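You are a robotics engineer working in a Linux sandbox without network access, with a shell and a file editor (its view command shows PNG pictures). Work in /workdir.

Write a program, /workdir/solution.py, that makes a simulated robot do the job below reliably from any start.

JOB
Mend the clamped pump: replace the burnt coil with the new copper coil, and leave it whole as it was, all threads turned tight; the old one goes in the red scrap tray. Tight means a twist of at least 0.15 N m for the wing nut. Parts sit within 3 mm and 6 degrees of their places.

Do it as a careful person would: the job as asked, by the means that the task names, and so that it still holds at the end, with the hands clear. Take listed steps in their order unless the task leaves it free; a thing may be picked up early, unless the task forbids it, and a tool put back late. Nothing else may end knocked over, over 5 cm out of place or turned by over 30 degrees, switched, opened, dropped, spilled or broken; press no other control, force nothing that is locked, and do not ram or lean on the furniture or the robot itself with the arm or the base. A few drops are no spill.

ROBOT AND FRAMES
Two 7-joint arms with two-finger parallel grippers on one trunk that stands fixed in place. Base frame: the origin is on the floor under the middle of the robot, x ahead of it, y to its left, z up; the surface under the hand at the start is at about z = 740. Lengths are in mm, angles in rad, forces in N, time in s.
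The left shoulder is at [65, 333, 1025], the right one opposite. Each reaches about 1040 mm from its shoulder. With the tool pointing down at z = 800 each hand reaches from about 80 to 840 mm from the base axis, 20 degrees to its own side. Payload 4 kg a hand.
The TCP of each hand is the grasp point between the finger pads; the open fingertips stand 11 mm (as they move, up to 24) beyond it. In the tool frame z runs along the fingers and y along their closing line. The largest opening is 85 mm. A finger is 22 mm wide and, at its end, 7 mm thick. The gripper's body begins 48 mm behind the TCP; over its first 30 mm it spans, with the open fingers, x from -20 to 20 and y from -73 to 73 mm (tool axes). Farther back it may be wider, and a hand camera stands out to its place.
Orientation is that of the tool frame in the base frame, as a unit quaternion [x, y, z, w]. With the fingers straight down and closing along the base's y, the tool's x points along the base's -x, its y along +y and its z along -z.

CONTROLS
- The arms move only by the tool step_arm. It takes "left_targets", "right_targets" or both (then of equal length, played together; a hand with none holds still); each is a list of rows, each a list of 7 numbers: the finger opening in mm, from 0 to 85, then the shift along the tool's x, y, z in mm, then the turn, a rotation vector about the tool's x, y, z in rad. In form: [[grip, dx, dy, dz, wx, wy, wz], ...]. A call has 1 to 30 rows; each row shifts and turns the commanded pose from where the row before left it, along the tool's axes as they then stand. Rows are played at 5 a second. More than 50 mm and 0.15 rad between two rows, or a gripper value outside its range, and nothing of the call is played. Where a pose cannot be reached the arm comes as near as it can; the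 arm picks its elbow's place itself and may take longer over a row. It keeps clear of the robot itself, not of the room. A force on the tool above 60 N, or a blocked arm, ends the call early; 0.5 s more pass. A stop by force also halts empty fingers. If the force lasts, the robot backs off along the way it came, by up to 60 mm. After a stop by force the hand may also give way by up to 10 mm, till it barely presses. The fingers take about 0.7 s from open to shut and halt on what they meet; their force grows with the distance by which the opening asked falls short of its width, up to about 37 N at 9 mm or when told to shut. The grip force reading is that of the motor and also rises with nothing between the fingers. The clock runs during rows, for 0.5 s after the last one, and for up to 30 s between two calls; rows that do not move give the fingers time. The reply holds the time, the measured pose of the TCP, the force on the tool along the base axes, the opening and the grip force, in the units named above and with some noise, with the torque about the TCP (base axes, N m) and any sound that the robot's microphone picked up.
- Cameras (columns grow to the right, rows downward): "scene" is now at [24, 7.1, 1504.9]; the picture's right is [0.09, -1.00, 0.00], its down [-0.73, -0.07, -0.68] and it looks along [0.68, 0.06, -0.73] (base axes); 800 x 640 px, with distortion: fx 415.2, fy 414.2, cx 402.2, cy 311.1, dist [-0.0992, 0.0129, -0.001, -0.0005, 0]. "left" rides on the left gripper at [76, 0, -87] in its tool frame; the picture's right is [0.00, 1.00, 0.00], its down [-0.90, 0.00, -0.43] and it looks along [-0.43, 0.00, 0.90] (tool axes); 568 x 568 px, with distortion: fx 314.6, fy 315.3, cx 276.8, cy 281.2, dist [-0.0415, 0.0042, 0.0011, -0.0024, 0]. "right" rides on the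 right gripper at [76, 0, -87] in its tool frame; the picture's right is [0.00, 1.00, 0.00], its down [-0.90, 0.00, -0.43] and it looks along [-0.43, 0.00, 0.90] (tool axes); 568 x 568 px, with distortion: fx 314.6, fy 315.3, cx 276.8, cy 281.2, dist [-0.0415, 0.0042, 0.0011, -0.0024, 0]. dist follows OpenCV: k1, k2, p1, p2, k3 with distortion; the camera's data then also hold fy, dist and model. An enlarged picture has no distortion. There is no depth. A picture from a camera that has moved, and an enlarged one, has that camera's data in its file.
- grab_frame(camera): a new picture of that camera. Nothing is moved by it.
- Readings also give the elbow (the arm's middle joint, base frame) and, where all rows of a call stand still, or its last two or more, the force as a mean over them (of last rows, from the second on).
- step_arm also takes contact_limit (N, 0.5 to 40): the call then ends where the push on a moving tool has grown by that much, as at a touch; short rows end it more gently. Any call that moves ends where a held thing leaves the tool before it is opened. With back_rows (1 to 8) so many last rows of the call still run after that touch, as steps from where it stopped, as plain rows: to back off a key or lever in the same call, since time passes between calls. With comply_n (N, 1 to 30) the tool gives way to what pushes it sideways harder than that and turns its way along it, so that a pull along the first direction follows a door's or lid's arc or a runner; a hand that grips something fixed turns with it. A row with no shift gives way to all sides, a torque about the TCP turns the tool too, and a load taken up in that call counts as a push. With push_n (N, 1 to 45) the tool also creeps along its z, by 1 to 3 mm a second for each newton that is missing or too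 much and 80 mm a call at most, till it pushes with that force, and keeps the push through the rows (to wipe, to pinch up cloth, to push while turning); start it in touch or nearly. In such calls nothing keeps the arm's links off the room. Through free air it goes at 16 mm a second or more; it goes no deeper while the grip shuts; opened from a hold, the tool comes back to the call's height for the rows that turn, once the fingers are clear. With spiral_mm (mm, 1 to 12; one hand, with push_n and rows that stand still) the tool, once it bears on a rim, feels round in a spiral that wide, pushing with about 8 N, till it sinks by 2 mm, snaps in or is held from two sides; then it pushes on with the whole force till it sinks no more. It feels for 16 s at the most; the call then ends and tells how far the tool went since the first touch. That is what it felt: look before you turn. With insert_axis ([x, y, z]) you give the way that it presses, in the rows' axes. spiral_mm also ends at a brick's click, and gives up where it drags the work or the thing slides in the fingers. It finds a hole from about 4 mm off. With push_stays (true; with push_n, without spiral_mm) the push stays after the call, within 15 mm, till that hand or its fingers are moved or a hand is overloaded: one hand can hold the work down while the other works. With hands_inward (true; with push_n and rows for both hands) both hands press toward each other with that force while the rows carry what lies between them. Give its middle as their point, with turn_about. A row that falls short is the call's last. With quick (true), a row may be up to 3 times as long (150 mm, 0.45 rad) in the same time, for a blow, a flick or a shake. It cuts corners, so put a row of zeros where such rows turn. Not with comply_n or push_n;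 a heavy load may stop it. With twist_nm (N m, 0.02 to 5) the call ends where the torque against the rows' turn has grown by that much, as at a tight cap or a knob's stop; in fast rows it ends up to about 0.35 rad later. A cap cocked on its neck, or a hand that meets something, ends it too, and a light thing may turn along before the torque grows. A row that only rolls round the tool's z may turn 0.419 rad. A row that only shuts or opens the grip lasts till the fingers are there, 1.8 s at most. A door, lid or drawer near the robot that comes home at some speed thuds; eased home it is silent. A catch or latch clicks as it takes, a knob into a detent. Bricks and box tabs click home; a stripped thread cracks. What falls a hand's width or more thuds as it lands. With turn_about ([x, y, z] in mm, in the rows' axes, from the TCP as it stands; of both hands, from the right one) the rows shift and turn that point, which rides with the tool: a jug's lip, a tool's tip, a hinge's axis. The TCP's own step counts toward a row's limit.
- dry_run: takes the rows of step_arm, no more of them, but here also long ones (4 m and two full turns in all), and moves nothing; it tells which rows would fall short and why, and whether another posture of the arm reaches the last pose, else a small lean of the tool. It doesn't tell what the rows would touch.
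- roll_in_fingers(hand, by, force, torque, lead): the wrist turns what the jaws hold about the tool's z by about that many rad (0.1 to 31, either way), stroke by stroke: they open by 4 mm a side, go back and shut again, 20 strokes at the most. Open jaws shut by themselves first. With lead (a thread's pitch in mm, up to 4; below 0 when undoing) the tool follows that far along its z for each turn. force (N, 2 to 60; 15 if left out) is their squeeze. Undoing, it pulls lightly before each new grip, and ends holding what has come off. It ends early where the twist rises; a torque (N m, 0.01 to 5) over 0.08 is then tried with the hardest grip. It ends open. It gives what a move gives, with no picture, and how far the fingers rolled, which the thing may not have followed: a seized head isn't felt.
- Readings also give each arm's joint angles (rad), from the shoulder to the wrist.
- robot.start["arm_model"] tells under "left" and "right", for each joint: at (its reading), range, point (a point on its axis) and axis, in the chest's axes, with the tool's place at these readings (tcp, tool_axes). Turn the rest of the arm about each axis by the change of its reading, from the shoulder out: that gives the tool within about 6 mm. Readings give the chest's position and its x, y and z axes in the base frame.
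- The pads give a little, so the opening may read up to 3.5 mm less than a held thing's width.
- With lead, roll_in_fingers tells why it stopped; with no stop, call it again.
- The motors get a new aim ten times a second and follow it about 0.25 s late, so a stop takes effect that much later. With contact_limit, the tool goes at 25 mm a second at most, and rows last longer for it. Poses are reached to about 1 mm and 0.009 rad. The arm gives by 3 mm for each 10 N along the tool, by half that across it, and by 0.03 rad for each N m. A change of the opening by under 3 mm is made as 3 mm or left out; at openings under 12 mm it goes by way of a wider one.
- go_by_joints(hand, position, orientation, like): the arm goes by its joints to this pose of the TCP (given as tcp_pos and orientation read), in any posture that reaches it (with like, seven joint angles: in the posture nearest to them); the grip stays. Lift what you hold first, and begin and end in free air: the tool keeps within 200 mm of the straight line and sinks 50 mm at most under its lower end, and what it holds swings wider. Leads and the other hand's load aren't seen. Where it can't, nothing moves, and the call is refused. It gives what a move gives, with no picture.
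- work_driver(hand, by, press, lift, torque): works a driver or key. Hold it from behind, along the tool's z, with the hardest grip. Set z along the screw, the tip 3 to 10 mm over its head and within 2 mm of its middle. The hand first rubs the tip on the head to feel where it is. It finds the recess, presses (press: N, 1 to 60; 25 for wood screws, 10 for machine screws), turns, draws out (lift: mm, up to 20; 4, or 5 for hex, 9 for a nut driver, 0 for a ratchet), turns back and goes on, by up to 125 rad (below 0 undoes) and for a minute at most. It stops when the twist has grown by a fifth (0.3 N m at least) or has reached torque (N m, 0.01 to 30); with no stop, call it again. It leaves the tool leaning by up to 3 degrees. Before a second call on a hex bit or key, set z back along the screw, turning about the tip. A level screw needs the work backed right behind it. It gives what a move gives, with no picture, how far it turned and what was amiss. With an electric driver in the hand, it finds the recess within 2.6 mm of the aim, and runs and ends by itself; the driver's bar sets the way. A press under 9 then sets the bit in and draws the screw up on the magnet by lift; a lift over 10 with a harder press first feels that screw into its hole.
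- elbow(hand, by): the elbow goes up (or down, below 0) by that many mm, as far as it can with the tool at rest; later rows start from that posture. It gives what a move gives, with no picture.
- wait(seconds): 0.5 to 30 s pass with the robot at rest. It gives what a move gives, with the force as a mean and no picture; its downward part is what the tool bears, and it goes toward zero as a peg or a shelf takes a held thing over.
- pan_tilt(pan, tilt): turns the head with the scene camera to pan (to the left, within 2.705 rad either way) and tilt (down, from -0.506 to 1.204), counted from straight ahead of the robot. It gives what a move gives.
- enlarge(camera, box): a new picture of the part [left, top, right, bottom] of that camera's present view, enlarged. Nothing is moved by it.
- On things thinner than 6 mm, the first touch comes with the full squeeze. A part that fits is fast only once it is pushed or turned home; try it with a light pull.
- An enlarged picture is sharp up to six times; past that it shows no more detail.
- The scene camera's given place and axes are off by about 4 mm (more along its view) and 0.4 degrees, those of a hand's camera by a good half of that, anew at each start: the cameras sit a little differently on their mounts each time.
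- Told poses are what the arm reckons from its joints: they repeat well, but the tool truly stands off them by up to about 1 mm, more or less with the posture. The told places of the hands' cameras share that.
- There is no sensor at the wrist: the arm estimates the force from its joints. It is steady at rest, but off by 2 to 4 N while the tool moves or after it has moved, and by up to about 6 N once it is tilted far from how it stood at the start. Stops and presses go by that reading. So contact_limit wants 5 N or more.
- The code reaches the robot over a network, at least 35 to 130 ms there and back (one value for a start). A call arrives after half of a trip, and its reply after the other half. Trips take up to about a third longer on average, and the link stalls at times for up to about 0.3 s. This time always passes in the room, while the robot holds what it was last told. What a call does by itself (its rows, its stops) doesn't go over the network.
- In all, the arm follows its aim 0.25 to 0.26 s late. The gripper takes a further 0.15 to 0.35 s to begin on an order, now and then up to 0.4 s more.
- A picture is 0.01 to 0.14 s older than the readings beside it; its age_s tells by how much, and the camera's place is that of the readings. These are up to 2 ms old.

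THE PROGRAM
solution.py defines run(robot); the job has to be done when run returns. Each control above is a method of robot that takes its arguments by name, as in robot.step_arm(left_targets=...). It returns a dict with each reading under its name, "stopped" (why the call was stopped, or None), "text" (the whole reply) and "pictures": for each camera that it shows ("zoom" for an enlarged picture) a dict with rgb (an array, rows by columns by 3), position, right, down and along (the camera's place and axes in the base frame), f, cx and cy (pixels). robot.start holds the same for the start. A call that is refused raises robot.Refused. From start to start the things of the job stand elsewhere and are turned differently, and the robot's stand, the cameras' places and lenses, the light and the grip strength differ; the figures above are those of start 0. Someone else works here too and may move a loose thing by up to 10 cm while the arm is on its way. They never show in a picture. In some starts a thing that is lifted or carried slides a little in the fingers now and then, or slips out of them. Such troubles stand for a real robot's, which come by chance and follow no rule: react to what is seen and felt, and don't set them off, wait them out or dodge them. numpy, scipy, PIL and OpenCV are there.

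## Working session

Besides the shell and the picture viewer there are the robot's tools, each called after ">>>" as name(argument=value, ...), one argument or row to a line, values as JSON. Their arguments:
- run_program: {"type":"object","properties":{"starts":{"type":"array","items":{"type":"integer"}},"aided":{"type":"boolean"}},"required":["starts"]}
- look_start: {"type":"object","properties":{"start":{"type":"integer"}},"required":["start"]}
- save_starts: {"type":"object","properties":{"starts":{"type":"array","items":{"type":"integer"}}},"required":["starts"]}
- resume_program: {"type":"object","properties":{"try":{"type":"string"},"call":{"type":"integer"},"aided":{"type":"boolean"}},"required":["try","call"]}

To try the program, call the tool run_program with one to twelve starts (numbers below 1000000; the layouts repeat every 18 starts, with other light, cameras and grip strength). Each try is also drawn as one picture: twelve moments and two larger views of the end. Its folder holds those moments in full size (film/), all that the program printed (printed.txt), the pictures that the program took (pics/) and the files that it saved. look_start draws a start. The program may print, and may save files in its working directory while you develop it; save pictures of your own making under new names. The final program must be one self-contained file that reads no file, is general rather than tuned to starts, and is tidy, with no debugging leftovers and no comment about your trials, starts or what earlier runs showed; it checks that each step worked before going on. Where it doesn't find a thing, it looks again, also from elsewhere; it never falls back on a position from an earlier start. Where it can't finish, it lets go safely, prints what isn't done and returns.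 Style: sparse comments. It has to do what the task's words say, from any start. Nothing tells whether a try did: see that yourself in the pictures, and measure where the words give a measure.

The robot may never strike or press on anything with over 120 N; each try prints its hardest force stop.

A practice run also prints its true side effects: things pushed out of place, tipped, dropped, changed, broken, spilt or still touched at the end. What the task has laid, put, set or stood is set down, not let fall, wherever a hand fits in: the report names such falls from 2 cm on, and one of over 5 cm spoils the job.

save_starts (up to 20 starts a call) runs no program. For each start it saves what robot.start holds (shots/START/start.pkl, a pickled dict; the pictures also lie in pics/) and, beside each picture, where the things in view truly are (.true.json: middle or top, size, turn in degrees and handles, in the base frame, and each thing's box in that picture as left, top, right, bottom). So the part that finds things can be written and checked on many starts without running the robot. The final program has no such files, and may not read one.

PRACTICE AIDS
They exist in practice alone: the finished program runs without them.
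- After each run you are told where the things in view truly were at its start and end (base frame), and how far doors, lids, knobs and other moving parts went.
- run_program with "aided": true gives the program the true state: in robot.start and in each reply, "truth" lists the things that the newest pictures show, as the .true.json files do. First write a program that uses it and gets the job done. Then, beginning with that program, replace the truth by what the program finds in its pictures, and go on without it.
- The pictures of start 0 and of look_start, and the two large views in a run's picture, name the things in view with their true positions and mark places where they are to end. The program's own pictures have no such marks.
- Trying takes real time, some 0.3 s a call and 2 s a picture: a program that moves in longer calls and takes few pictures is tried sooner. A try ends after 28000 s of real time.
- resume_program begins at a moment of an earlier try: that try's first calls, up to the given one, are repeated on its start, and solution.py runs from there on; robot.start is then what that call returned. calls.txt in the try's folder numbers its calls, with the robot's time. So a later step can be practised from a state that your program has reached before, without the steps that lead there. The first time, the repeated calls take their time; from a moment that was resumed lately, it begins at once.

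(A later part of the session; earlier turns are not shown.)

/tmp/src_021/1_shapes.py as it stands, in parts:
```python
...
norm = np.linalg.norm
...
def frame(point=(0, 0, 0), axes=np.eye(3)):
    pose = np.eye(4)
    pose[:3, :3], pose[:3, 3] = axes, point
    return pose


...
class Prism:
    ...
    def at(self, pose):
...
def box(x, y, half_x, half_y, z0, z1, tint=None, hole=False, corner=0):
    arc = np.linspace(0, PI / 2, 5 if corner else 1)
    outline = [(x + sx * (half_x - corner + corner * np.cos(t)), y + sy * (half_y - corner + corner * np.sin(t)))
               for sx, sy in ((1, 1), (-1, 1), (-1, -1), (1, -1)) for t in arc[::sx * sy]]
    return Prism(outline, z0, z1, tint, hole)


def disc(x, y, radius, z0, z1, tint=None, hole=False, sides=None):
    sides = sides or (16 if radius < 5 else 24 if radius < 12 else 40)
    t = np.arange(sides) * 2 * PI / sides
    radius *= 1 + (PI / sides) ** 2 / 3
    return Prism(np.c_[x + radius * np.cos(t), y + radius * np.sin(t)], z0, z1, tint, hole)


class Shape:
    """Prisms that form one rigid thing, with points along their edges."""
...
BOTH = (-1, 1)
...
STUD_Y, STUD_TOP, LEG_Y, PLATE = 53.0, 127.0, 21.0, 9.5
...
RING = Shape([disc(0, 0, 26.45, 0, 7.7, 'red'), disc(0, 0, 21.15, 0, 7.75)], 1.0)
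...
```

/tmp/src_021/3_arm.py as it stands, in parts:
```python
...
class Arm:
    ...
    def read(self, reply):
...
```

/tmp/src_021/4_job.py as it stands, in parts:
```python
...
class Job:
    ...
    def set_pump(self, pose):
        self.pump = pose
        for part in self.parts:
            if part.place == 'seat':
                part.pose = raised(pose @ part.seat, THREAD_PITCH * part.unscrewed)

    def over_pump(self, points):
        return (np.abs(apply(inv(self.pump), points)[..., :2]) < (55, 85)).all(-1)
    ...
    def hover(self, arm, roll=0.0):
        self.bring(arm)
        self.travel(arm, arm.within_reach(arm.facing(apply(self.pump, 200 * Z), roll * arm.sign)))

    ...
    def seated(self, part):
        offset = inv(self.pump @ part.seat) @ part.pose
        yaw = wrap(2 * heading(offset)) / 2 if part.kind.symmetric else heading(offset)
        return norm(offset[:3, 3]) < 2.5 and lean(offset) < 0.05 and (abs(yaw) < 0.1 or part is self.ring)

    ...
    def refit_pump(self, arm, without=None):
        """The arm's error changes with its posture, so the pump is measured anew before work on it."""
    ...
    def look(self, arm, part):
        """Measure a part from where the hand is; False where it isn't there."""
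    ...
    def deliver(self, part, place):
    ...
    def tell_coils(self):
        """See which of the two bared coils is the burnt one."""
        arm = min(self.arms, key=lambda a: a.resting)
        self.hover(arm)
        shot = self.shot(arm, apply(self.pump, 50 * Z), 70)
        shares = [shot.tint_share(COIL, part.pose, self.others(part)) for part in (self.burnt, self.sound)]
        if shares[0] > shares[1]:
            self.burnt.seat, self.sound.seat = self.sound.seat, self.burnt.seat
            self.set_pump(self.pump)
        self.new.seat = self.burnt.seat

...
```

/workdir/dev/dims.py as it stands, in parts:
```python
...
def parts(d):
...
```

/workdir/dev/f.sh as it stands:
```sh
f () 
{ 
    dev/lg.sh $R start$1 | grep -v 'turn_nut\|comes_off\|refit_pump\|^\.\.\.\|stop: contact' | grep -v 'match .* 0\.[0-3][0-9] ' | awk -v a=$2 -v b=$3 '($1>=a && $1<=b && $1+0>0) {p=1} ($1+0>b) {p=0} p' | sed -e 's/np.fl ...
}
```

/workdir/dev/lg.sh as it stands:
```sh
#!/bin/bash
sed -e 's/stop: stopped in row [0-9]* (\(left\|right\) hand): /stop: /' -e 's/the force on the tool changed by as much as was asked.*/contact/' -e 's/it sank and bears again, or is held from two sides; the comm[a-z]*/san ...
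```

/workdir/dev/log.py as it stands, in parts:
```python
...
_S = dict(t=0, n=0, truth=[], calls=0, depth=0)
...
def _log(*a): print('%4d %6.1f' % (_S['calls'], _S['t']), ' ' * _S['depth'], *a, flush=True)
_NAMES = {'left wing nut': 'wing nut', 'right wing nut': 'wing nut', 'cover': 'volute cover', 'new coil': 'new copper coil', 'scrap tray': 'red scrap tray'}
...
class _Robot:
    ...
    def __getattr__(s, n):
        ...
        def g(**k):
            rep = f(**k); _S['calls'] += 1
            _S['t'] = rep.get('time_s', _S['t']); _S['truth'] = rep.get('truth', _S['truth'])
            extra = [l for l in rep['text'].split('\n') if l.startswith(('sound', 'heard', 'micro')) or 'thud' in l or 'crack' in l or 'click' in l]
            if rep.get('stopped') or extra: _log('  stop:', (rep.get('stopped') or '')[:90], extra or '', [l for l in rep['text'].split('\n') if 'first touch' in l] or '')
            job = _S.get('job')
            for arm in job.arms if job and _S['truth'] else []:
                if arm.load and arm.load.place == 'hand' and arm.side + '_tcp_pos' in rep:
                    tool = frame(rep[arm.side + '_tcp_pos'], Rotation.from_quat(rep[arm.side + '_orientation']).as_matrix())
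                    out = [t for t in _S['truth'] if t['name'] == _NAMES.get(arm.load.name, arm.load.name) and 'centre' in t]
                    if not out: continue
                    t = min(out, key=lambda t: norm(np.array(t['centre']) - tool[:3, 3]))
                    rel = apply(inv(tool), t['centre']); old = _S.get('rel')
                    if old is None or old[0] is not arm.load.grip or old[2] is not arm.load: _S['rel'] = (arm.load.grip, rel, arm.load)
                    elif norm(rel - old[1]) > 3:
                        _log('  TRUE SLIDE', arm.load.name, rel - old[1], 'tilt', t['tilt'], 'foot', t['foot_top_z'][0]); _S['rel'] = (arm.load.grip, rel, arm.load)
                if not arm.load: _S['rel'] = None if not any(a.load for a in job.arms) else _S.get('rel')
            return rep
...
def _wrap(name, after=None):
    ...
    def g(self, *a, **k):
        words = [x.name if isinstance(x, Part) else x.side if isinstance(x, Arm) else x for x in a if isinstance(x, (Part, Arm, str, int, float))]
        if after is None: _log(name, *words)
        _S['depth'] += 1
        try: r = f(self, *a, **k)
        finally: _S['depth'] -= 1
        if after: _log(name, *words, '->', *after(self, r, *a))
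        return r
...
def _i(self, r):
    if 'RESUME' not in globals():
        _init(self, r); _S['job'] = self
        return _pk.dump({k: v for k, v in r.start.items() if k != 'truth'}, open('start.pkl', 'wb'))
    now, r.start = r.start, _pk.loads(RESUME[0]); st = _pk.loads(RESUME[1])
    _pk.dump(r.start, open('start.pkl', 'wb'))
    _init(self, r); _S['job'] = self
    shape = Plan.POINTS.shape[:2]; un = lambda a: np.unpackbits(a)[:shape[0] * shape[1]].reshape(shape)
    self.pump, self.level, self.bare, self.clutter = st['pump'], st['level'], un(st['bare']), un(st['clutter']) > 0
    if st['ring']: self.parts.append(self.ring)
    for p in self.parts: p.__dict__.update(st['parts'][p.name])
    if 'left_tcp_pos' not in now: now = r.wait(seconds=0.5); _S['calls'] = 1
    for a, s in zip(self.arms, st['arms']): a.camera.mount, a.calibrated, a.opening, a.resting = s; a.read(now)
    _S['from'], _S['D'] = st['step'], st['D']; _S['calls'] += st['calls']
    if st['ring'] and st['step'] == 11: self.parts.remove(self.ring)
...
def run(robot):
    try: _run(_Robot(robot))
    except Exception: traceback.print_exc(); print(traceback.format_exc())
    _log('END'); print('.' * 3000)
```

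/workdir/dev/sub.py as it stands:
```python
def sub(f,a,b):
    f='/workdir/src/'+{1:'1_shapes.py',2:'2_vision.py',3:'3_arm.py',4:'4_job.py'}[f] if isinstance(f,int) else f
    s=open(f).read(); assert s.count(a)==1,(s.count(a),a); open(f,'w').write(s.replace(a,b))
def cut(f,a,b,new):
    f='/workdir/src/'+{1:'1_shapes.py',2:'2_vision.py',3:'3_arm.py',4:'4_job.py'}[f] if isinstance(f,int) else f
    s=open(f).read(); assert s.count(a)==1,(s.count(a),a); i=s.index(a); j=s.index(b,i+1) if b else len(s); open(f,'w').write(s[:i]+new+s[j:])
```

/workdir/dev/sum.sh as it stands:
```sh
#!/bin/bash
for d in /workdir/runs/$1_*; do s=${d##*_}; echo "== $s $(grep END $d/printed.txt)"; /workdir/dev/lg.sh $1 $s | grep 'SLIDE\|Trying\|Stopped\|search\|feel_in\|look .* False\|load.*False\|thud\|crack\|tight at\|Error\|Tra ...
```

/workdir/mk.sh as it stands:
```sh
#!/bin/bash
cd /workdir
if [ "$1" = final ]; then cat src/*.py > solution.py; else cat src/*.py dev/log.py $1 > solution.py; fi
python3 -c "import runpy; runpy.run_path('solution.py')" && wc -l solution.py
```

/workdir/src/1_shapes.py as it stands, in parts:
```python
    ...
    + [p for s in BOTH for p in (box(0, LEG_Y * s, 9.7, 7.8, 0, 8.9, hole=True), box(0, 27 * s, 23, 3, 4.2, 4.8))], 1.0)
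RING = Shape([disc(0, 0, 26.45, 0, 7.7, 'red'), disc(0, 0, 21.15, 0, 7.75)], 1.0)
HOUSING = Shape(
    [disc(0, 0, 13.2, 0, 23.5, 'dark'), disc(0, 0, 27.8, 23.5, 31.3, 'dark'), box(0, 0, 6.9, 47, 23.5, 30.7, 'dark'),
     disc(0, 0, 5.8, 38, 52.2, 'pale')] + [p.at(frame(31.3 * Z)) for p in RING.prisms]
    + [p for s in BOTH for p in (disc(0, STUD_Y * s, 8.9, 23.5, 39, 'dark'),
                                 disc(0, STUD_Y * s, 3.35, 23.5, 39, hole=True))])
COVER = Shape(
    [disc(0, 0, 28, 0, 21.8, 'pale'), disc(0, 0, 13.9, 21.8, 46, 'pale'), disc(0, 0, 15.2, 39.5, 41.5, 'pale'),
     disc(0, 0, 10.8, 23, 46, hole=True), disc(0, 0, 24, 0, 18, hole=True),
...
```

```bash
cd /workdir && python3 - <<'E'
exec(open('/workdir/dev/sub.py').read())
sub(1, """RING = Shape([disc(0, 0, 26.45, 0, 7.7, 'red'), disc(0, 0, 21.15, 0, 7.75)], 1.0)
HOUSING = Shape(
    [disc(0, 0, 13.2, 0, 23.5, 'dark'), disc(0, 0, 27.8, 23.5, 31.3, 'dark'), box(0, 0, 6.9, 47, 23.5, 30.7, 'dark'),
     disc(0, 0, 5.8, 38, 52.2, 'pale')] + [p.at(frame(31.3 * Z)) for p in RING.prisms]
    + [p for s in BOTH for p in (disc(0, STUD_Y * s, 8.9, 23.5, 39, 'dark'),
                                 disc(0, STUD_Y * s, 3.35, 23.5, 39, hole=True))])
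""", """RING = Shape([disc(0, 0, 26.45, 0, 7.7, 'red'), disc(0, 0, 21.15, 0, 7.75)], 1.0)
BARE_HOUSING = Shape(
    [disc(0, 0, 13.2, 0, 23.5, 'dark'), disc(0, 0, 27.8, 23.5, 31.3, 'dark'), box(0, 0, 6.9, 47, 23.5, 30.7, 'dark'),
     disc(0, 0, 5.8, 38, 52.2, 'pale')]
    + [p for s in BOTH for p in (disc(0, STUD_Y * s, 8.9, 23.5, 39, 'dark'),
                                 disc(0, STUD_Y * s, 3.35, 23.5, 39, hole=True))])
HOUSING = Shape(BARE_HOUSING.prisms + [p.at(frame(31.3 * Z)) for p in RING.prisms])
""")
sub(4, """        arm = min(self.arms, key=lambda a: a.resting)
        self.hover(arm, 1.5)
        self.ring.pose = self.pump @ self.ring.seat
        if not (self.look(arm, self.ring) and self.seated(self.ring)):
            self.ring.place = None
            self.parts.append(self.ring)
            self.deliver(self.ring, 'seat')
""", """        self.housing.shape, self.assemblies = BARE_HOUSING, {}
        self.parts.append(self.ring)
        arm = min(self.arms, key=lambda a: a.resting)
        self.hover(arm, 1.5)
        if not (self.look(arm, self.ring) and self.seated(self.ring)):
            self.ring.place = None
            self.deliver(self.ring, 'seat')
""")
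sub(4, """        if part.place == 'seat':
            self.refit_pump(arm, part)
        shot = self.shot(arm, part.middle, part.shape.radius + 18)
""", """        if part.place == 'seat':
            self.refit_pump(arm, part)
        shot = self.shot(arm, part.middle, part.shape.radius + 18)
""")
sub(4, """        self.housing.shape, self.assemblies = BARE_HOUSING, {}
        self.parts.append(self.ring)
""", """        self.housing.shape, self.assemblies = BARE_HOUSING, {}
        self.parts.append(self.ring)
        self.set_pump(self.pump)
""")
sub('/workdir/dev/log.py', """    if st['ring']: self.parts.append(self.ring)
""", """    if st['ring']: self.parts.append(self.ring); self.housing.shape = BARE_HOUSING
""")
sub('/workdir/dev/log.py', """    _log('END'); print('.' * 3000)""", """    _log('END'); print('\\n' * 3000)""")
E
./mk.sh; grep -n "'\.\.\.\|END" dev/*.sh | head
```

```text
1716 solution.py
dev/sum.sh:2:for d in /workdir/runs/$1_*; do s=${d##*_}; echo "== $s $(grep END $d/printed.txt)"; /workdir/dev/lg.sh $1 $s | grep 'SLIDE\|Trying\|Stopped\|search\|feel_in\|look .* False\|load.*False\|thud\|crack\|tight at\|Error\|Traceback' | cut -c1-150 | head -${2:-14}; done
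```

>>> run_program(
  starts=[1,4],
  aided=true,
)

```text
start 1: the program ran to its end; ended at 1103 s after 689 calls; force stops 0; side effects: none; picture: runs/022_start1/film.png
truly, at the start (base frame, mm): copper coil middle [668.0, 221.0, 783.0], turned -90.0 degrees; new copper coil middle [742.0, 215.0, 759.0], turned -90.0 degrees; terminal bridge middle [668.0, 200.0, 807.0], turned -90.0 degrees; rotor housing middle [668.0, 200.0, 833.0], turned -90.0 degrees; seal ring middle [668.0, 200.0, 848.0], turned -90.0 degrees; volute cover middle [654.0, 200.0, 875.0], turned -90.0 degrees; wing nut middle [668.0, 253.0, 867.0], turned -90.0 degrees; wing nut middle [668.0, 147.0, 867.0], turned -90.0 degrees; burnt coil middle [668.0, 179.0, 783.0], turned -90.0 degrees; red scrap tray top [621.0, -23.0, 744.0], turned 93.0 degrees; red scrap tray middle [621.0, -23.0, 757.0], turned 93.0 degrees; shop towel middle [668.0, -227.0, 759.0], its own corners [[641.0, -194.0, 741.0], [611.0, -323.0, 743.0], [745.0, -273.0, 741.0], [655.0, -124.0, 741.0]], 18% lying open
truly, at the end (base frame, mm): copper coil middle [668.0, 221.0, 783.0], turned -90.0 degrees; new copper coil middle [668.0, 179.0, 783.0], turned -90.0 degrees; terminal bridge middle [668.0, 199.0, 807.0], turned -90.0 degrees; rotor housing middle [669.0, 200.0, 833.0], turned -90.0 degrees; seal ring middle [669.0, 200.0, 848.0], turned -90.0 degrees; volute cover middle [655.0, 200.0, 875.0], turned -90.0 degrees; wing nut middle [668.0, 253.0, 867.0], turned -42.0 degrees; wing nut middle [668.0, 147.0, 867.0], turned -51.0 degrees; burnt coil middle [622.0, -23.0, 763.0], turned 33.0 degrees; red scrap tray top [621.0, -23.0, 744.0], turned 93.0 degrees; thumb nut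 middle [576.0, 573.0, 759.0], turned -90.0 degrees

start 4: the program ran to its end; ended at 1177 s after 702 calls; force stops 0; side effects: none; picture: runs/022_start4/film.png
truly, at the start (base frame, mm): copper coil middle [668.0, 121.0, 783.0], turned -90.0 degrees; new copper coil middle [571.0, 229.0, 759.0], turned 112.0 degrees; terminal bridge middle [668.0, 100.0, 807.0], turned -90.0 degrees; rotor housing middle [668.0, 100.0, 833.0], turned -90.0 degrees; seal ring middle [668.0, 100.0, 848.0], turned -90.0 degrees; volute cover middle [654.0, 100.0, 875.0], turned -90.0 degrees; wing nut middle [668.0, 153.0, 867.0], turned -90.0 degrees; wing nut middle [668.0, 47.0, 867.0], turned -90.0 degrees; burnt coil middle [668.0, 79.0, 783.0], turned -90.0 degrees; red scrap tray top [531.0, -41.0, 744.0], turned 48.0 degrees; red scrap tray middle [531.0, -41.0, 757.0], turned 48.0 degrees; thumb nut middle [576.0, 473.0, 759.0], turned -90.0 degrees; rotor middle [688.0, 410.0, 824.0], turned -90.0 degrees
truly, at the end (base frame, mm): copper coil middle [668.0, 121.0, 783.0], turned -90.0 degrees; new copper coil middle [668.0, 79.0, 783.0], turned 90.0 degrees; terminal bridge middle [668.0, 100.0, 807.0], turned -90.0 degrees; rotor housing middle [668.0, 100.0, 833.0], turned -90.0 degrees; seal ring middle [668.0, 100.0, 848.0], turned -91.0 degrees; volute cover middle [655.0, 100.0, 875.0], turned -90.0 degrees; wing nut middle [668.0, 153.0, 867.0], turned 130.0 degrees; wing nut middle [668.0, 47.0, 867.0], turned -59.0 degrees; burnt coil middle [532.0, -43.0, 763.0], turned 169.0 degrees; red scrap tray top [532.0, -43.0, 744.0], turned 50.0 degrees; thumb nut middle [576.0, 523.0, 759.0], turned -90.0 degrees; thumb nut middle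 [576.0, 473.0, 759.0], turned -90.0 degrees; thumb nut middle [576.0, 573.0, 759.0], turned -90.0 degrees
```

```bash
cd /workdir && dev/sum.sh 022 30
```

```text
== start1  689 1103.2  END
 15 16.8 search new coil
 50 75.7 search new coil -> bench [741.7 215.9 740.5] y0.7 l0.0 TRUE [742.0, 215.0] foot 740.0 y0.0 t0
 465 730.5 feel_in left -> gap -0.2 off [-0.4 0.2] TRUE [668.0, 147.0] foot 864.0 y80.0 t0
The right wing nut is tight at 0.54 N m.
The left wing nut is tight at 0.65 N m.
== start4  702 1176.8  END
Trying again: the burnt coil slipped out of the fingers.
 291 505.3 search burnt coil
 296 509.2 search burnt coil -> seat [667. 78.2 764.8] y-0.8 l0.4 TRUE [668.0, 79.0] foot 764.0 y-1.0 t0
 331 572.7 TRUE SLIDE new coil [ 0.8 -0.1 3. ] tilt 0 foot 893.0
 381 646.8 TRUE SLIDE rotor housing [ 0.4 12.2 91.8] tilt 0 foot 740.0
Trying again: the rotor housing slipped out of the fingers.
 381 646.8 search rotor housing
 386 652.1 search rotor housing -> bench [392.4 317.6 740.4] y0.5 l0.0 TRUE [394.0, 318.0] foot 740.0 y0.0 t0
The right wing nut is tight at 0.71 N m.
 558 931.3 TRUE SLIDE left wing nut [ -2. 19.6 111.7] tilt 120 foot 735.0
Trying again: the left wing nut slipped out of the fingers.
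 558 931.3 search left wing nut
 563 935.0 search left wing nut -> bench [422.3 189.4 750.7] y-1.2 l119.1 TRUE [424.0, 182.0] foot 735.0 y180.0 t120
The left wing nut is tight at 0.39 N m.
```

```bash
cd /workdir && R=022; source dev/f.sh; f 4 280 325; f 4 556 640; dev/lg.sh 022 start4 | grep -B12 'left wing nut is tight'
```

```text
280 match BRIDGE 0.88 (tint 0.83) [ 477.7 -230.6 740.5] y-0.1 l0.0
280 look left terminal bridge -> True [ 477.7 -230.6 740.5] y-0.1 l0.0 TRUE [478.0, -231.0] foot 740.0 y0.0 t0
280 tell_coils
283 deliver burnt coil tray
283 plan burnt coil -> 20 108 left w38.0 flaw 0.0 low 0 slant 0 roll 0 -> lean 0
283 take left burnt coil
287 match BURNT_COIL 0.82 (tint 0.99) [667.2 78.7 764.7] y0.1 l0.0
287 look left burnt coil -> True [667.2 78.7 764.7] y0.1 l0.0 TRUE [668.0, 79.0] foot 764.0 y0.0 t0
290 shut_on left burnt coil -> 38.0 [667.4 79.2 801.5] j [ 0.4 1.1 0.1 0.9 -0.1 1.2 1.2] TRUE [668.0, 79.0] foot 764.0 y0.0 t0
291 stop: the held thing left the tool; the commanded pose is now the 
Trying again: the burnt coil slipped out of the fingers.
291 search burnt coil
292 hunt_on_pump left burnt coil
296 match BURNT_COIL 0.82 (tint 0.99) [667. 78.2 764.8] y-0.8 l0.4
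296 search burnt coil -> seat [667. 78.2 764.8] y-0.8 l0.4 TRUE [668.0, 79.0] foot 764.0 y-1.0 t0
296 plan burnt coil -> 20 108 left w38.0 flaw 0.0 low 0 slant -0 roll -0 -> lean 0
296 take left burnt coil
301 match BURNT_COIL 0.82 (tint 0.99) [667.2 79.1 764.4] y-0.6 l0.1
301 look left burnt coil -> True [667.2 79.1 764.4] y-0.6 l0.1 TRUE [668.0, 79.0] foot 764.0 y-1.0 t0
305 shut_on left burnt coil -> 38.0 [667.5 78.6 801.6] j [ 0.6 1.1 0.7 0.9 -0.6 1.3 -1.7] TRUE [668.0, 79.0] foot 764.0 y-1.0 t0
306 set_down left tray
310 match BURNT_COIL 0.86 (tint 0.99) [522.8 -40.5 813. ] y-131.9 l0.2
310 look_at_load left -> True slid [0.3 0.4 0.2] [ 0. -0.1 -0.1] [522.8 -40.5 813. ] y-131.9 l0.2 TRUE [524.0, -41.0] foot 812.0 y228.0 t0
311 match TRAY 0.86 (tint 0.93) [530.3 -41.2 740.5] y48.3 l0.0
311 look left scrap tray -> True [530.3 -41.2 740.5] y48.3 l0.0 TRUE [531.0, -41.0] foot 740.0 y138.0 t0
316 lower left 5 -> gap -0.0 off [0.2 0.3] TRUE [531.0, -41.0] foot 744.0 y258.0 t0
318 let_go left tray -> Mz -0.14
319 match BURNT_COIL 0.89 (tint 0.99) [530.5 -40.9 744.5] y-102.0 l0.0
319 look left burnt coil -> True [530.5 -40.9 744.5] y-102.0 l0.0 TRUE [531.0, -41.0] foot 744.0 y258.0 t0
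319 deliver new coil seat
319 plan new coil -> 20 2 left w38.0 flaw 0.0 low 0 slant -0 roll 0 -> lean 0
319 take left new coil
323 match COIL 0.86 (tint 0.84) [570.2 228.6 740.3] y22.4 l0.0
323 look left new coil -> True [570.2 228.6 740.3] y22.4 l0.0 TRUE [571.0, 229.0] foot 740.0 y202.0 t0
556 shut_on left left wing nut -> 3.1 [422.5 202.6 776. ] j [ 0.4 0.6 0. 2.1 -0. 0.5 -0.3] TRUE [424.0, 202.0] foot 740.0 y0.0 t2
557 start_thread left
558 stop: the held thing left the tool; the commanded pose is now the 
558 TRUE SLIDE left wing nut [ -2. 19.6 111.7] tilt 120 foot 735.0
Trying again: the left wing nut slipped out of the fingers.
558 search left wing nut
563 match NUT 0.70 (tint 0.97) [422.3 189.4 750.7] y-1.2 l119.1
563 search left wing nut -> bench [422.3 189.4 750.7] y-1.2 l119.1 TRUE [424.0, 182.0] foot 735.0 y180.0 t120
563 plan left wing nut -> 314 128 left w29.9 flaw 2.6 low 1 slant -29 roll 2 -> lean 25
563 take left left wing nut
567 match NUT 0.82 (tint 0.82) [422.2 192. 748.5] y0.4 l118.0
567 look left left wing nut -> True [422.2 192. 748.5] y0.4 l118.0 TRUE [424.0, 182.0] foot 735.0 y180.0 t120
573 shut_on left left wing nut -> 30.7 [422.2 174.7 766.3] j [ 0.6 0.8 -0.1 1.8 0.6 1. 0.4] TRUE [423.0, 182.0] foot 735.0 y178.0 t120
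574 set_down left bench
577 look_at_load left -> True slid [0. 0. 0.] [-0. -0. 0.] [448.1 138.2 782.6] y-179.5 l24.5 TRUE [449.0, 141.0] foot 781.0 y181.0 t26
579 lower left 5 -> gap 0.6 off [-0.6 0.1] TRUE [447.0, 140.0] foot 742.0 y180.0 t26
581 let_go left bench -> Mz 0.00
582 match NUT 0.88 (tint 0.66) [446.3 136.7 740.4] y-179.4 l0.0
582 look left left wing nut -> True [446.3 136.7 740.4] y-179.4 l0.0 TRUE [447.0, 137.0] foot 740.0 y180.0 t0
582 plan left wing nut -> 2 8 left w3.2 flaw 0.0 low 0 slant 0 roll -0 -> lean 0
582 take left left wing nut
587 match NUT 0.82 (tint 0.80) [446.3 136.6 740.4] y-179.5 l0.0
587 look left left wing nut -> True [446.3 136.6 740.4] y-179.5 l0.0 TRUE [447.0, 137.0] foot 740.0 y180.0 t0
592 shut_on left left wing nut -> 3.1 [446.5 136.7 776.5] j [ 0.5 0.7 0.1 1.9 -0.1 0.6 -0.4] TRUE [447.0, 136.0] foot 740.0 y180.0 t1
593 start_thread left
596 look_at_load left -> True slid [0. 0. 0.] [0. 0. 0.] [667.5 151.5 897.5] y-98.9 l0.1 TRUE [668.0, 152.0] foot 897.0 y261.0 t1
603 lower left 5 -> gap 0.4 off [ 0.9 -0.4] TRUE [668.0, 153.0] foot 864.0 y261.0 t0
607 let_go left seat -> Mz 0.02
607 tighten left wing nut
607 plan left wing nut -> 2 8 left w3.2 flaw 0.0 low 0 slant 0 roll 0 -> lean 0
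609 match NUT 0.83 (tint 0.97) [666.8 152.2 864. ] y81.4 l0.1
609 look left left wing nut -> True [666.8 152.2 864. ] y81.4 l0.1 TRUE [668.0, 153.0] foot 863.0 y81.0 t0
612 shut_on left left wing nut -> 3.1 [667.9 152.2 899.5] j [ 0.6 1. 1. 1. -0.8 1.5 -1.3] TRUE [668.0, 153.0] foot 863.0 y81.0 t0
620 shut_on left left wing nut -> 3.1 [667.7 152.5 899.2] j [ 0.6 1. 1. 1. -0.8 1.5 -1. ] TRUE [668.0, 153.0] foot 863.0 y246.0 t0
626 shut_on left left wing nut -> 3.1 [667.8 152.5 898.1] j [ 0.7 1. 1.1 1. -0.8 1.5 -1. ] TRUE [668.0, 153.0] foot 862.0 y66.0 t0
632 shut_on left left wing nut -> 3.1 [667.7 152.1 898. ] j [ 0.7 1.1 1.1 0.9 -0.9 1.5 -1. ] TRUE [668.0, 153.0] foot 862.0 y246.0 t0
638 shut_on left left wing nut -> 3.1 [668.2 152.8 896.8] j [ 0.7 1.1 1.1 1. -0.9 1.5 -1. ] TRUE [668.0, 153.0] foot 861.0 y66.0 t0
 684 1145.9 turn_nut left 0.25 0.07 -> 0.36 w 3.1 Mz 0.02
 685 1147.3 turn_nut left 0.25 0.07 -> 0.32 w 3.1 Mz 0.01
 686 1148.7 turn_nut left 0.25 0.07 -> 0.29 w 3.1 Mz 0.05
 687 1150.0 turn_nut left 0.25 0.07 -> 0.24 w 3.1 Mz 0.06
 688 1151.4 turn_nut left 0.25 0.07 -> 0.21 w 3.1 Mz 0.01
 689 1152.8 turn_nut left 0.25 0.07 -> 0.17 w 3.1 Mz 0.06
 690 1154.1 turn_nut left 0.25 0.07 -> 0.13 w 3.1 Mz 0.01
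 691 1155.5 turn_nut left 0.25 0.07 -> 0.09 w 3.1 Mz 0.08
 692 1156.7 turn_nut left 0.14457754905803316 0.07 -> 0.06 w 3.1 Mz 0.33
 696 1165.2 shut_on left left wing nut -> 3.1 [668.1 152.8 894.8] j [ 0.7 1.1 1.1 1. -0.9 1.5 -1. ] TRUE [668.0, 153.0] foot 858.0 y247.0 t0
 697 1167.0 turn_nut left 0.25 0.07 -> 0.03 w 3.6 Mz 0.46
 698 1168.3 turn_nut left 0.25 0.07 -> -0.01 w 3.6 Mz 0.44
The left wing nut is tight at 0.39 N m.
```

```bash
cd /workdir && ls runs/022_start4/pics | head -8; ls runs/022_start4/pics | wc -l; sed -n 315,400p runs/022_start4/calls.txt | cut -c1-160 | head -5; ls runs/022_start4 | grep -v '^v0' | head -30
```

```text
000_left.json
000_left.png
000_right.json
000_right.png
000_scene.json
000_scene.png
005_zoom.json
005_zoom.png
164
315 550.2 s step_arm
316 552.0 s step_arm
317 553.2 s step_arm
318 554.7 s step_arm
319 554.8 s enlarge
calls.txt
film
film.png
pics
printed.txt
solution.py
start.pkl
state0011.pkl
state0118.pkl
state0219.pkl
state0238.pkl
state0259.pkl
state0280.pkl
state0283.pkl
state0291.pkl
state0319.pkl
state0344.pkl
state0372.pkl
state0381.pkl
state0405.pkl
state0408.pkl
state0433.pkl
state0455.pkl
state0545.pkl
state0558.pkl
state0582.pkl
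state0607.pkl
state0700.pkl
```

View /workdir/runs/022_start4/film.png

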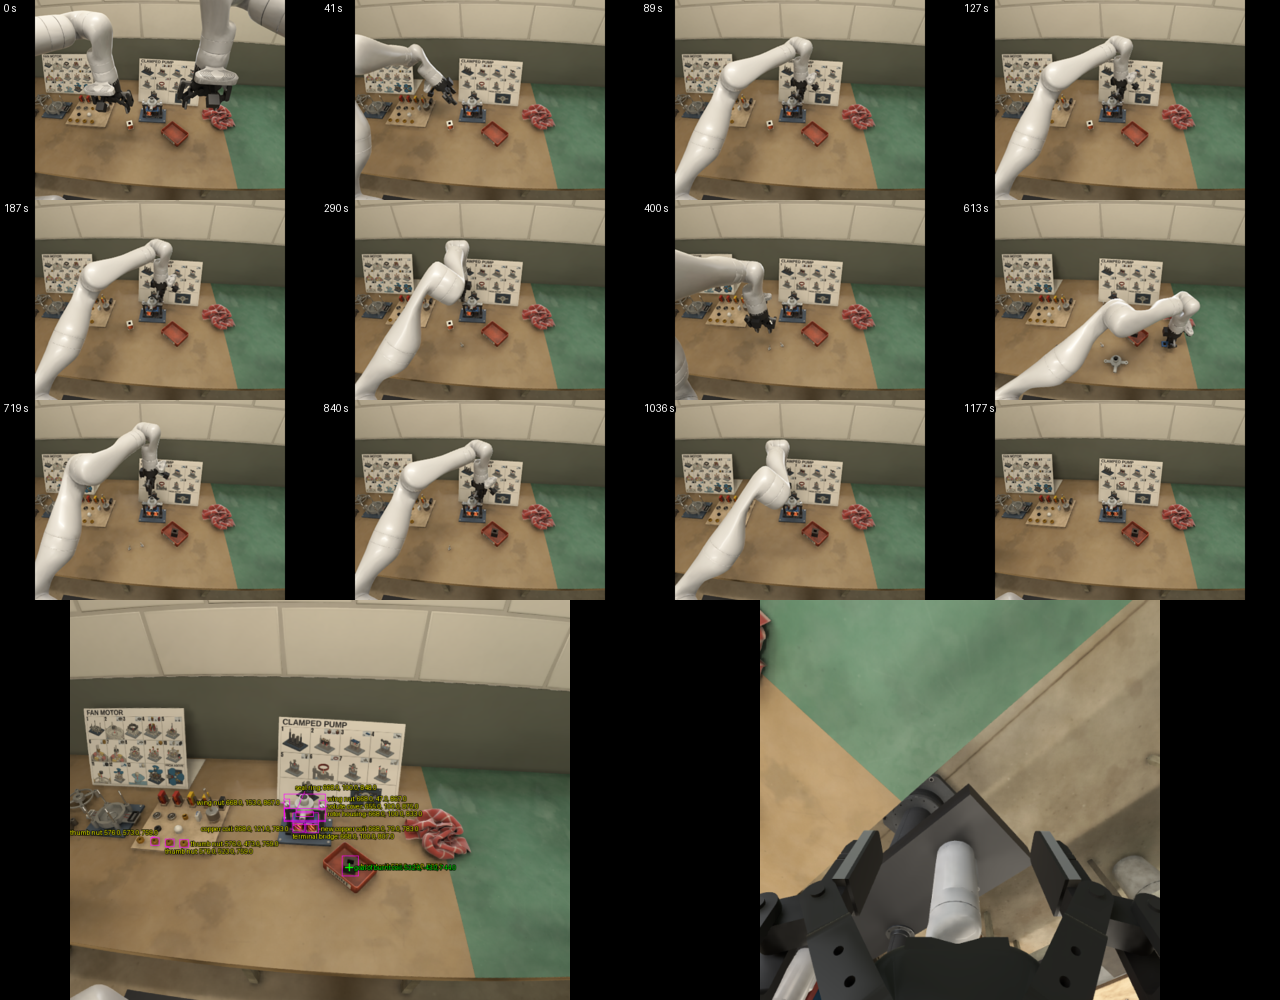

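```bash
cd /workdir && python3 - <<'E'
exec(open('/workdir/dev/sub.py').read())
sub('/workdir/dev/log.py', """            job = _S.get('job')
""", """            job = _S.get('job')
            for t in rep.get('truth', []):
                if 'centre' not in t or t['name'] in ('pump impeller', 'seal ring', 'wing nut', 'thumb nut', 'shop towel'): continue
                if sum(u['name'] == t['name'] for u in rep['truth']) > 1: continue
                old = _S.setdefault('last', {}).get(t['name']); now = np.r_[t['centre'], t['yaw'] / 1.5]
                busy = _S.get('busy') is not None and _NAMES.get(_S['busy'].name, _S['busy'].name) == t['name']
                if old is not None and not busy and 1.5 < norm(now - old[0]) < 100 and not old[2]: _log('  TRUE MOVED', t['name'], now - old[0], 'since', old[1])
                _S['last'][t['name']] = (now, _S['calls'], busy)
""")
sub('/workdir/dev/log.py', """        if after is None: _log(name, *words)
""", """        if after is None: _log(name, *words)
        if name == 'take': _S['busy'] = a[1]
""")
sub('/workdir/dev/sum.sh', "SLIDE\\|", "SLIDE\\|MOVED\\|DROP\\|make_room\\|")
E
./mk.sh dev/drop.py
```

```text
1768 solution.py
```

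>>> run_program(
  starts=[0,2,5,7,8,12,16,11],
  aided=true,
)

```text
start 0: the program ran to its end; ended at 1359 s after 798 calls; force stops 0; side effects: none; picture: runs/023_start0/film.png
truly, at the start (base frame, mm): copper coil middle [668.0, 221.0, 783.0], turned -90.0 degrees; new copper coil middle [595.0, -68.0, 759.0], turned -94.0 degrees; terminal bridge middle [668.0, 200.0, 807.0], turned -90.0 degrees; rotor housing middle [668.0, 200.0, 833.0], turned -90.0 degrees; seal ring middle [668.0, 200.0, 848.0], turned -90.0 degrees; volute cover middle [654.0, 200.0, 875.0], turned -90.0 degrees; wing nut middle [668.0, 253.0, 867.0], turned -90.0 degrees; wing nut middle [668.0, 147.0, 867.0], turned -90.0 degrees; burnt coil middle [668.0, 179.0, 783.0], turned -90.0 degrees; red scrap tray top [728.0, -20.0, 744.0], turned -90.0 degrees
truly, at the end (base frame, mm): copper coil middle [668.0, 221.0, 783.0], turned -89.0 degrees; new copper coil middle [668.0, 179.0, 783.0], turned 90.0 degrees; terminal bridge middle [668.0, 201.0, 807.0], turned -90.0 degrees; rotor housing middle [536.0, 368.0, 760.0], turned -90.0 degrees; pump impeller middle [536.0, 368.0, 767.0], turned -132.0 degrees; seal ring middle [572.0, 210.0, 744.0], turned -125.0 degrees; volute cover middle [443.0, 142.0, 763.0], turned -89.0 degrees; wing nut middle [489.0, 235.0, 746.0], turned 4.0 degrees; wing nut middle [561.0, 75.0, 749.0], turned -90.0 degrees; burnt coil middle [728.0, -21.0, 763.0], turned -30.0 degrees; red scrap tray top [728.0, -20.0, 744.0], turned -90.0 degrees; thumb nut middle [576.0, 573.0, 759.0], turned -90.0 degrees

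start 2: the program ran to its end; ended at 1857 s after 1020 calls; force stops 0; side effects: none; picture: runs/023_start2/film.png
truly, at the start (base frame, mm): copper coil middle [668.0, 121.0, 783.0], turned -90.0 degrees; new copper coil middle [479.0, 10.0, 759.0], turned 64.0 degrees; terminal bridge middle [668.0, 100.0, 807.0], turned -90.0 degrees; rotor housing middle [668.0, 100.0, 833.0], turned -90.0 degrees; seal ring middle [668.0, 100.0, 848.0], turned -90.0 degrees; volute cover middle [654.0, 100.0, 875.0], turned -90.0 degrees; wing nut middle [668.0, 153.0, 867.0], turned -90.0 degrees; wing nut middle [668.0, 47.0, 867.0], turned -90.0 degrees; burnt coil middle [668.0, 79.0, 783.0], turned -90.0 degrees; red scrap tray top [728.0, -120.0, 744.0], turned -90.0 degrees
truly, at the end (base frame, mm): copper coil middle [668.0, 121.0, 783.0], turned -90.0 degrees; new copper coil middle [668.0, 79.0, 783.0], turned 90.0 degrees; terminal bridge middle [668.0, 100.0, 807.0], turned -90.0 degrees; rotor housing middle [669.0, 100.0, 833.0], turned -90.0 degrees; pump impeller middle [669.0, 99.0, 840.0], turned -91.0 degrees; seal ring middle [669.0, 100.0, 848.0], turned -89.0 degrees; volute cover middle [654.0, 100.0, 875.0], turned -90.0 degrees; wing nut middle [508.0, 205.0, 749.0], turned 90.0 degrees; wing nut middle [668.0, 47.0, 872.0], turned -18.0 degrees; burnt coil middle [729.0, -120.0, 763.0], turned -120.0 degrees; red scrap tray top [728.0, -120.0, 744.0], turned -90.0 degrees; thumb nut middle [576.0, 523.0, 759.0], turned -90.0 degrees; thumb nut middle [576.0, 473.0, 759.0], turned -90.0 degrees; thumb nut middle [576.0, 573.0, 759.0], turned -90.0 degrees

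start 5: the program ran to its end; ended at 1280 s after 582 calls; force stops 0; side effects: none; picture: runs/023_start5/film.png
truly, at the start (base frame, mm): copper coil middle [618.0, -29.0, 783.0], turned -90.0 degrees; new copper coil middle [515.0, 75.0, 759.0], turned 54.0 degrees; terminal bridge middle [618.0, -50.0, 807.0], turned -90.0 degrees; rotor housing middle [618.0, -50.0, 833.0], turned -90.0 degrees; seal ring middle [618.0, -50.0, 848.0], turned -90.0 degrees; volute cover middle [604.0, -50.0, 875.0], turned -90.0 degrees; wing nut middle [618.0, 3.0, 867.0], turned -90.0 degrees; wing nut middle [618.0, -103.0, 867.0], turned -90.0 degrees; burnt coil middle [618.0, -71.0, 783.0], turned -90.0 degrees; red scrap tray top [498.0, -80.0, 744.0], turned -104.0 degrees; rotor middle [638.0, 260.0, 824.0], turned -90.0 degrees; thumb nut middle [526.0, 323.0, 759.0], turned -90.0 degrees; thumb nut middle [526.0, 373.0, 759.0], turned -90.0 degrees; red scrap tray middle [498.0, -80.0, 757.0], turned -104.0 degrees; link plug middle [638.0, 315.0, 766.0], turned -90.0 degrees; spinner cap middle [581.0, 365.0, 763.0], turned -90.0 degrees
truly, at the end (base frame, mm): copper coil middle [618.0, -29.0, 783.0], turned -87.0 degrees; new copper coil middle [549.0, -60.0, 765.0], turned 87.0 degrees; terminal bridge middle [335.0, -12.0, 744.0], turned -90.0 degrees; rotor housing middle [328.0, 200.0, 760.0], turned -90.0 degrees; pump impeller middle [328.0, 200.0, 767.0], turned -90.0 degrees; seal ring middle [328.0, 200.0, 775.0], turned -90.0 degrees; volute cover middle [461.0, -255.0, 763.0], turned 90.0 degrees; wing nut middle [369.0, 90.0, 749.0], turned 134.0 degrees; wing nut middle [569.0, -263.0, 749.0], turned -91.0 degrees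; burnt coil middle [482.0, -79.0, 763.0], turned 174.0 degrees; red scrap tray top [473.0, -81.0, 744.0], turned -93.0 degrees; thumb nut middle [526.0, 473.0, 759.0], turned -90.0 degrees; thumb nut middle [526.0, 423.0, 759.0], turned -90.0 degrees; thumb nut middle [526.0, 373.0, 759.0], turned -90.0 degrees

start 7: the program ran to its end; ended at 1985 s after 1072 calls; force stops 0; side effects: none; picture: runs/023_start7/film.png
truly, at the start (base frame, mm): copper coil middle [618.0, 71.0, 783.0], turned -90.0 degrees; new copper coil middle [593.0, 218.0, 759.0], turned -4.0 degrees; terminal bridge middle [618.0, 50.0, 807.0], turned -90.0 degrees; rotor housing middle [618.0, 50.0, 833.0], turned -90.0 degrees; seal ring middle [618.0, 50.0, 848.0], turned -90.0 degrees; volute cover middle [604.0, 50.0, 875.0], turned -90.0 degrees; wing nut middle [618.0, 103.0, 867.0], turned -90.0 degrees; wing nut middle [618.0, -3.0, 867.0], turned -90.0 degrees; burnt coil middle [618.0, 29.0, 783.0], turned -90.0 degrees; red scrap tray top [611.0, -171.0, 744.0], turned -157.0 degrees; red scrap tray middle [611.0, -171.0, 757.0], turned -157.0 degrees
truly, at the end (base frame, mm): copper coil middle [618.0, 71.0, 783.0], turned -90.0 degrees; new copper coil middle [618.0, 29.0, 783.0], turned -89.0 degrees; terminal bridge middle [618.0, 50.0, 807.0], turned -91.0 degrees; rotor housing middle [618.0, 50.0, 833.0], turned -90.0 degrees; seal ring middle [618.0, 50.0, 848.0], turned -89.0 degrees; volute cover middle [605.0, 50.0, 875.0], turned -90.0 degrees; wing nut middle [618.0, -3.0, 872.0], turned -23.0 degrees; wing nut middle [618.0, 103.0, 872.0], turned 165.0 degrees; burnt coil middle [611.0, -171.0, 763.0], turned -66.0 degrees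; red scrap tray top [611.0, -172.0, 744.0], turned -157.0 degrees; thumb nut middle [526.0, 523.0, 759.0], turned -90.0 degrees; thumb nut middle [526.0, 473.0, 759.0], turned -90.0 degrees; thumb nut middle [526.0, 573.0, 759.0], turned -90.0 degrees; thumb nut middle [526.0, 423.0, 759.0], turned -90.0 degrees; spinner cap middle [581.0, 465.0, 763.0], turned -90.0 degrees; drive collar middle [581.0, 540.0, 757.0], turned -90.0 degrees

start 8: the program ran to its end; ended at 1699 s after 794 calls; force stops 0; side effects: none; picture: runs/023_start8/film.png
truly, at the start (base frame, mm): copper coil middle [618.0, 171.0, 783.0], turned -90.0 degrees; new copper coil middle [479.0, 5.0, 759.0], turned -59.0 degrees; terminal bridge middle [618.0, 150.0, 807.0], turned -90.0 degrees; rotor housing middle [618.0, 150.0, 833.0], turned -90.0 degrees; seal ring middle [618.0, 150.0, 848.0], turned -90.0 degrees; volute cover middle [604.0, 150.0, 875.0], turned -90.0 degrees; wing nut middle [618.0, 203.0, 867.0], turned -90.0 degrees; wing nut middle [618.0, 97.0, 867.0], turned -90.0 degrees; burnt coil middle [618.0, 129.0, 783.0], turned -90.0 degrees; red scrap tray top [678.0, -70.0, 744.0], turned -90.0 degrees; shop towel middle [618.0, -277.0, 759.0], its own corners [[591.0, -244.0, 741.0], [561.0, -373.0, 743.0], [695.0, -323.0, 741.0], [605.0, -174.0, 741.0]], 18% lying open; red scrap tray middle [678.0, -70.0, 757.0], turned -90.0 degrees
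truly, at the end (base frame, mm): copper coil middle [618.0, 171.0, 783.0], turned -90.0 degrees; new copper coil middle [618.0, 129.0, 783.0], turned 90.0 degrees; terminal bridge middle [618.0, 149.0, 807.0], turned 91.0 degrees; rotor housing middle [357.0, 82.0, 760.0], turned -90.0 degrees; pump impeller middle [500.0, 121.0, 765.0], turned -33.0 degrees; seal ring middle [501.0, 121.0, 744.0], turned -44.0 degrees; volute cover middle [455.0, 309.0, 763.0], turned -90.0 degrees; wing nut middle [594.0, 206.0, 773.0], turned -39.0 degrees; wing nut middle [451.0, 150.0, 749.0], turned 135.0 degrees; burnt coil middle [679.0, -70.0, 763.0], turned 0.0 degrees; red scrap tray top [678.0, -70.0, 744.0], turned -90.0 degrees; thumb nut middle [526.0, 523.0, 759.0], turned -90.0 degrees; thumb nut middle [526.0, 573.0, 759.0], turned -90.0 degrees; thumb nut middle [526.0, 623.0, 759.0], turned -90.0 degrees; thumb nut middle [526.0, 673.0, 759.0], turned -90.0 degrees; spinner cap middle [581.0, 565.0, 763.0], turned -90.0 degrees

start 12: the program ran to its end; ended at 1938 s after 887 calls; force stops 0; side effects: none; picture: runs/023_start12/film.png
truly, at the start (base frame, mm): copper coil middle [668.0, 21.0, 783.0], turned -90.0 degrees; new copper coil middle [518.0, 50.0, 759.0], turned 31.0 degrees; terminal bridge middle [668.0, 0.0, 807.0], turned -90.0 degrees; rotor housing middle [668.0, 0.0, 833.0], turned -90.0 degrees; seal ring middle [668.0, 0.0, 848.0], turned -90.0 degrees; volute cover middle [654.0, 0.0, 875.0], turned -90.0 degrees; wing nut middle [668.0, 53.0, 867.0], turned -90.0 degrees; wing nut middle [668.0, -53.0, 867.0], turned -90.0 degrees; burnt coil middle [668.0, -21.0, 783.0], turned -90.0 degrees; red scrap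 tray top [728.0, -220.0, 744.0], turned -90.0 degrees
truly, at the end (base frame, mm): copper coil middle [668.0, 21.0, 783.0], turned -90.0 degrees; new copper coil middle [668.0, -21.0, 783.0], turned -90.0 degrees; terminal bridge middle [668.0, 1.0, 807.0], turned -90.0 degrees; rotor housing middle [471.0, 195.0, 760.0], turned -90.0 degrees; pump impeller middle [470.0, 196.0, 767.0], turned -73.0 degrees; seal ring middle [489.0, 9.0, 744.0], turned -82.0 degrees; volute cover middle [451.0, -89.0, 763.0], turned -86.0 degrees; wing nut middle [627.0, 187.0, 749.0], turned 135.0 degrees; wing nut middle [551.0, -184.0, 749.0], turned 45.0 degrees; burnt coil middle [728.0, -219.0, 763.0], turned -90.0 degrees; red scrap tray top [728.0, -220.0, 744.0], turned -90.0 degrees; thumb nut middle [576.0, 523.0, 759.0], turned -90.0 degrees; thumb nut middle [576.0, 473.0, 759.0], turned -90.0 degrees

start 16: the program ran to its end; ended at 2490 s after 1256 calls; force stops 0; side effects: none; picture: runs/023_start16/film.png
truly, at the start (base frame, mm): copper coil middle [718.0, 271.0, 783.0], turned -90.0 degrees; new copper coil middle [755.0, 398.0, 759.0], turned -29.0 degrees; terminal bridge middle [718.0, 250.0, 807.0], turned -90.0 degrees; rotor housing middle [718.0, 250.0, 833.0], turned -90.0 degrees; seal ring middle [718.0, 250.0, 848.0], turned -90.0 degrees; volute cover middle [704.0, 250.0, 875.0], turned -90.0 degrees; wing nut middle [718.0, 303.0, 867.0], turned -90.0 degrees; wing nut middle [718.0, 197.0, 867.0], turned -90.0 degrees; burnt coil middle [718.0, 229.0, 783.0], turned -90.0 degrees; red scrap tray top [726.0, 51.0, 744.0], turned -19.0 degrees
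truly, at the end (base frame, mm): copper coil middle [718.0, 271.0, 783.0], turned -90.0 degrees; new copper coil middle [718.0, 229.0, 783.0], turned 90.0 degrees; terminal bridge middle [718.0, 250.0, 807.0], turned -90.0 degrees; rotor housing middle [719.0, 250.0, 833.0], turned -90.0 degrees; seal ring middle [719.0, 250.0, 848.0], turned -74.0 degrees; volute cover middle [705.0, 250.0, 875.0], turned -90.0 degrees; wing nut middle [718.0, 303.0, 873.0], turned 5.0 degrees; wing nut middle [718.0, 197.0, 872.0], turned -5.0 degrees; burnt coil middle [727.0, 51.0, 763.0], turned -79.0 degrees; red scrap tray top [726.0, 51.0, 744.0], turned -19.0 degrees

start 11: the program ran to its end; ended at 2045 s after 1041 calls; force stops 0; side effects: none; picture: runs/023_start11/film.png
truly, at the start (base frame, mm): copper coil middle [618.0, 171.0, 783.0], turned -90.0 degrees; new copper coil middle [481.0, -155.0, 759.0], turned -32.0 degrees; terminal bridge middle [618.0, 150.0, 807.0], turned -90.0 degrees; rotor housing middle [618.0, 150.0, 833.0], turned -90.0 degrees; seal ring middle [618.0, 150.0, 848.0], turned -90.0 degrees; volute cover middle [604.0, 150.0, 875.0], turned -90.0 degrees; wing nut middle [618.0, 203.0, 867.0], turned -90.0 degrees; wing nut middle [618.0, 97.0, 867.0], turned -90.0 degrees; burnt coil middle [618.0, 129.0, 783.0], turned -90.0 degrees; red scrap tray top [643.0, -6.0, 744.0], turned 91.0 degrees; red scrap tray middle [643.0, -6.0, 757.0], turned 91.0 degrees; rotor middle [638.0, 460.0, 824.0], turned -90.0 degrees; thumb nut middle [526.0, 523.0, 759.0], turned -90.0 degrees; shop towel middle [618.0, -277.0, 759.0], its own corners [[591.0, -244.0, 741.0], [561.0, -373.0, 743.0], [695.0, -323.0, 741.0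], [605.0, -174.0, 741.0]], 18% lying open
truly, at the end (base frame, mm): copper coil middle [618.0, 171.0, 783.0], turned -90.0 degrees; new copper coil middle [618.0, 129.0, 783.0], turned -90.0 degrees; terminal bridge middle [618.0, 149.0, 807.0], turned -90.0 degrees; rotor housing middle [617.0, 150.0, 833.0], turned -90.0 degrees; seal ring middle [618.0, 150.0, 848.0], turned -90.0 degrees; volute cover middle [604.0, 151.0, 875.0], turned -90.0 degrees; wing nut middle [458.0, 221.0, 746.0], turned 23.0 degrees; wing nut middle [563.0, 77.0, 754.0], turned 13.0 degrees; burnt coil middle [644.0, -7.0, 763.0], turned -179.0 degrees; red scrap tray top [643.0, -7.0, 744.0], turned 91.0 degrees; thumb nut middle [526.0, 523.0, 759.0], turned -90.0 degrees; thumb nut middle [526.0, 573.0, 759.0], turned -90.0 degrees; thumb nut middle [526.0, 623.0, 759.0], turned -90.0 degrees; thumb nut middle [526.0, 673.0, 759.0], turned -90.0 degrees; spinner cap middle [581.0, 565.0, 763.0], turned -90.0 degrees
```

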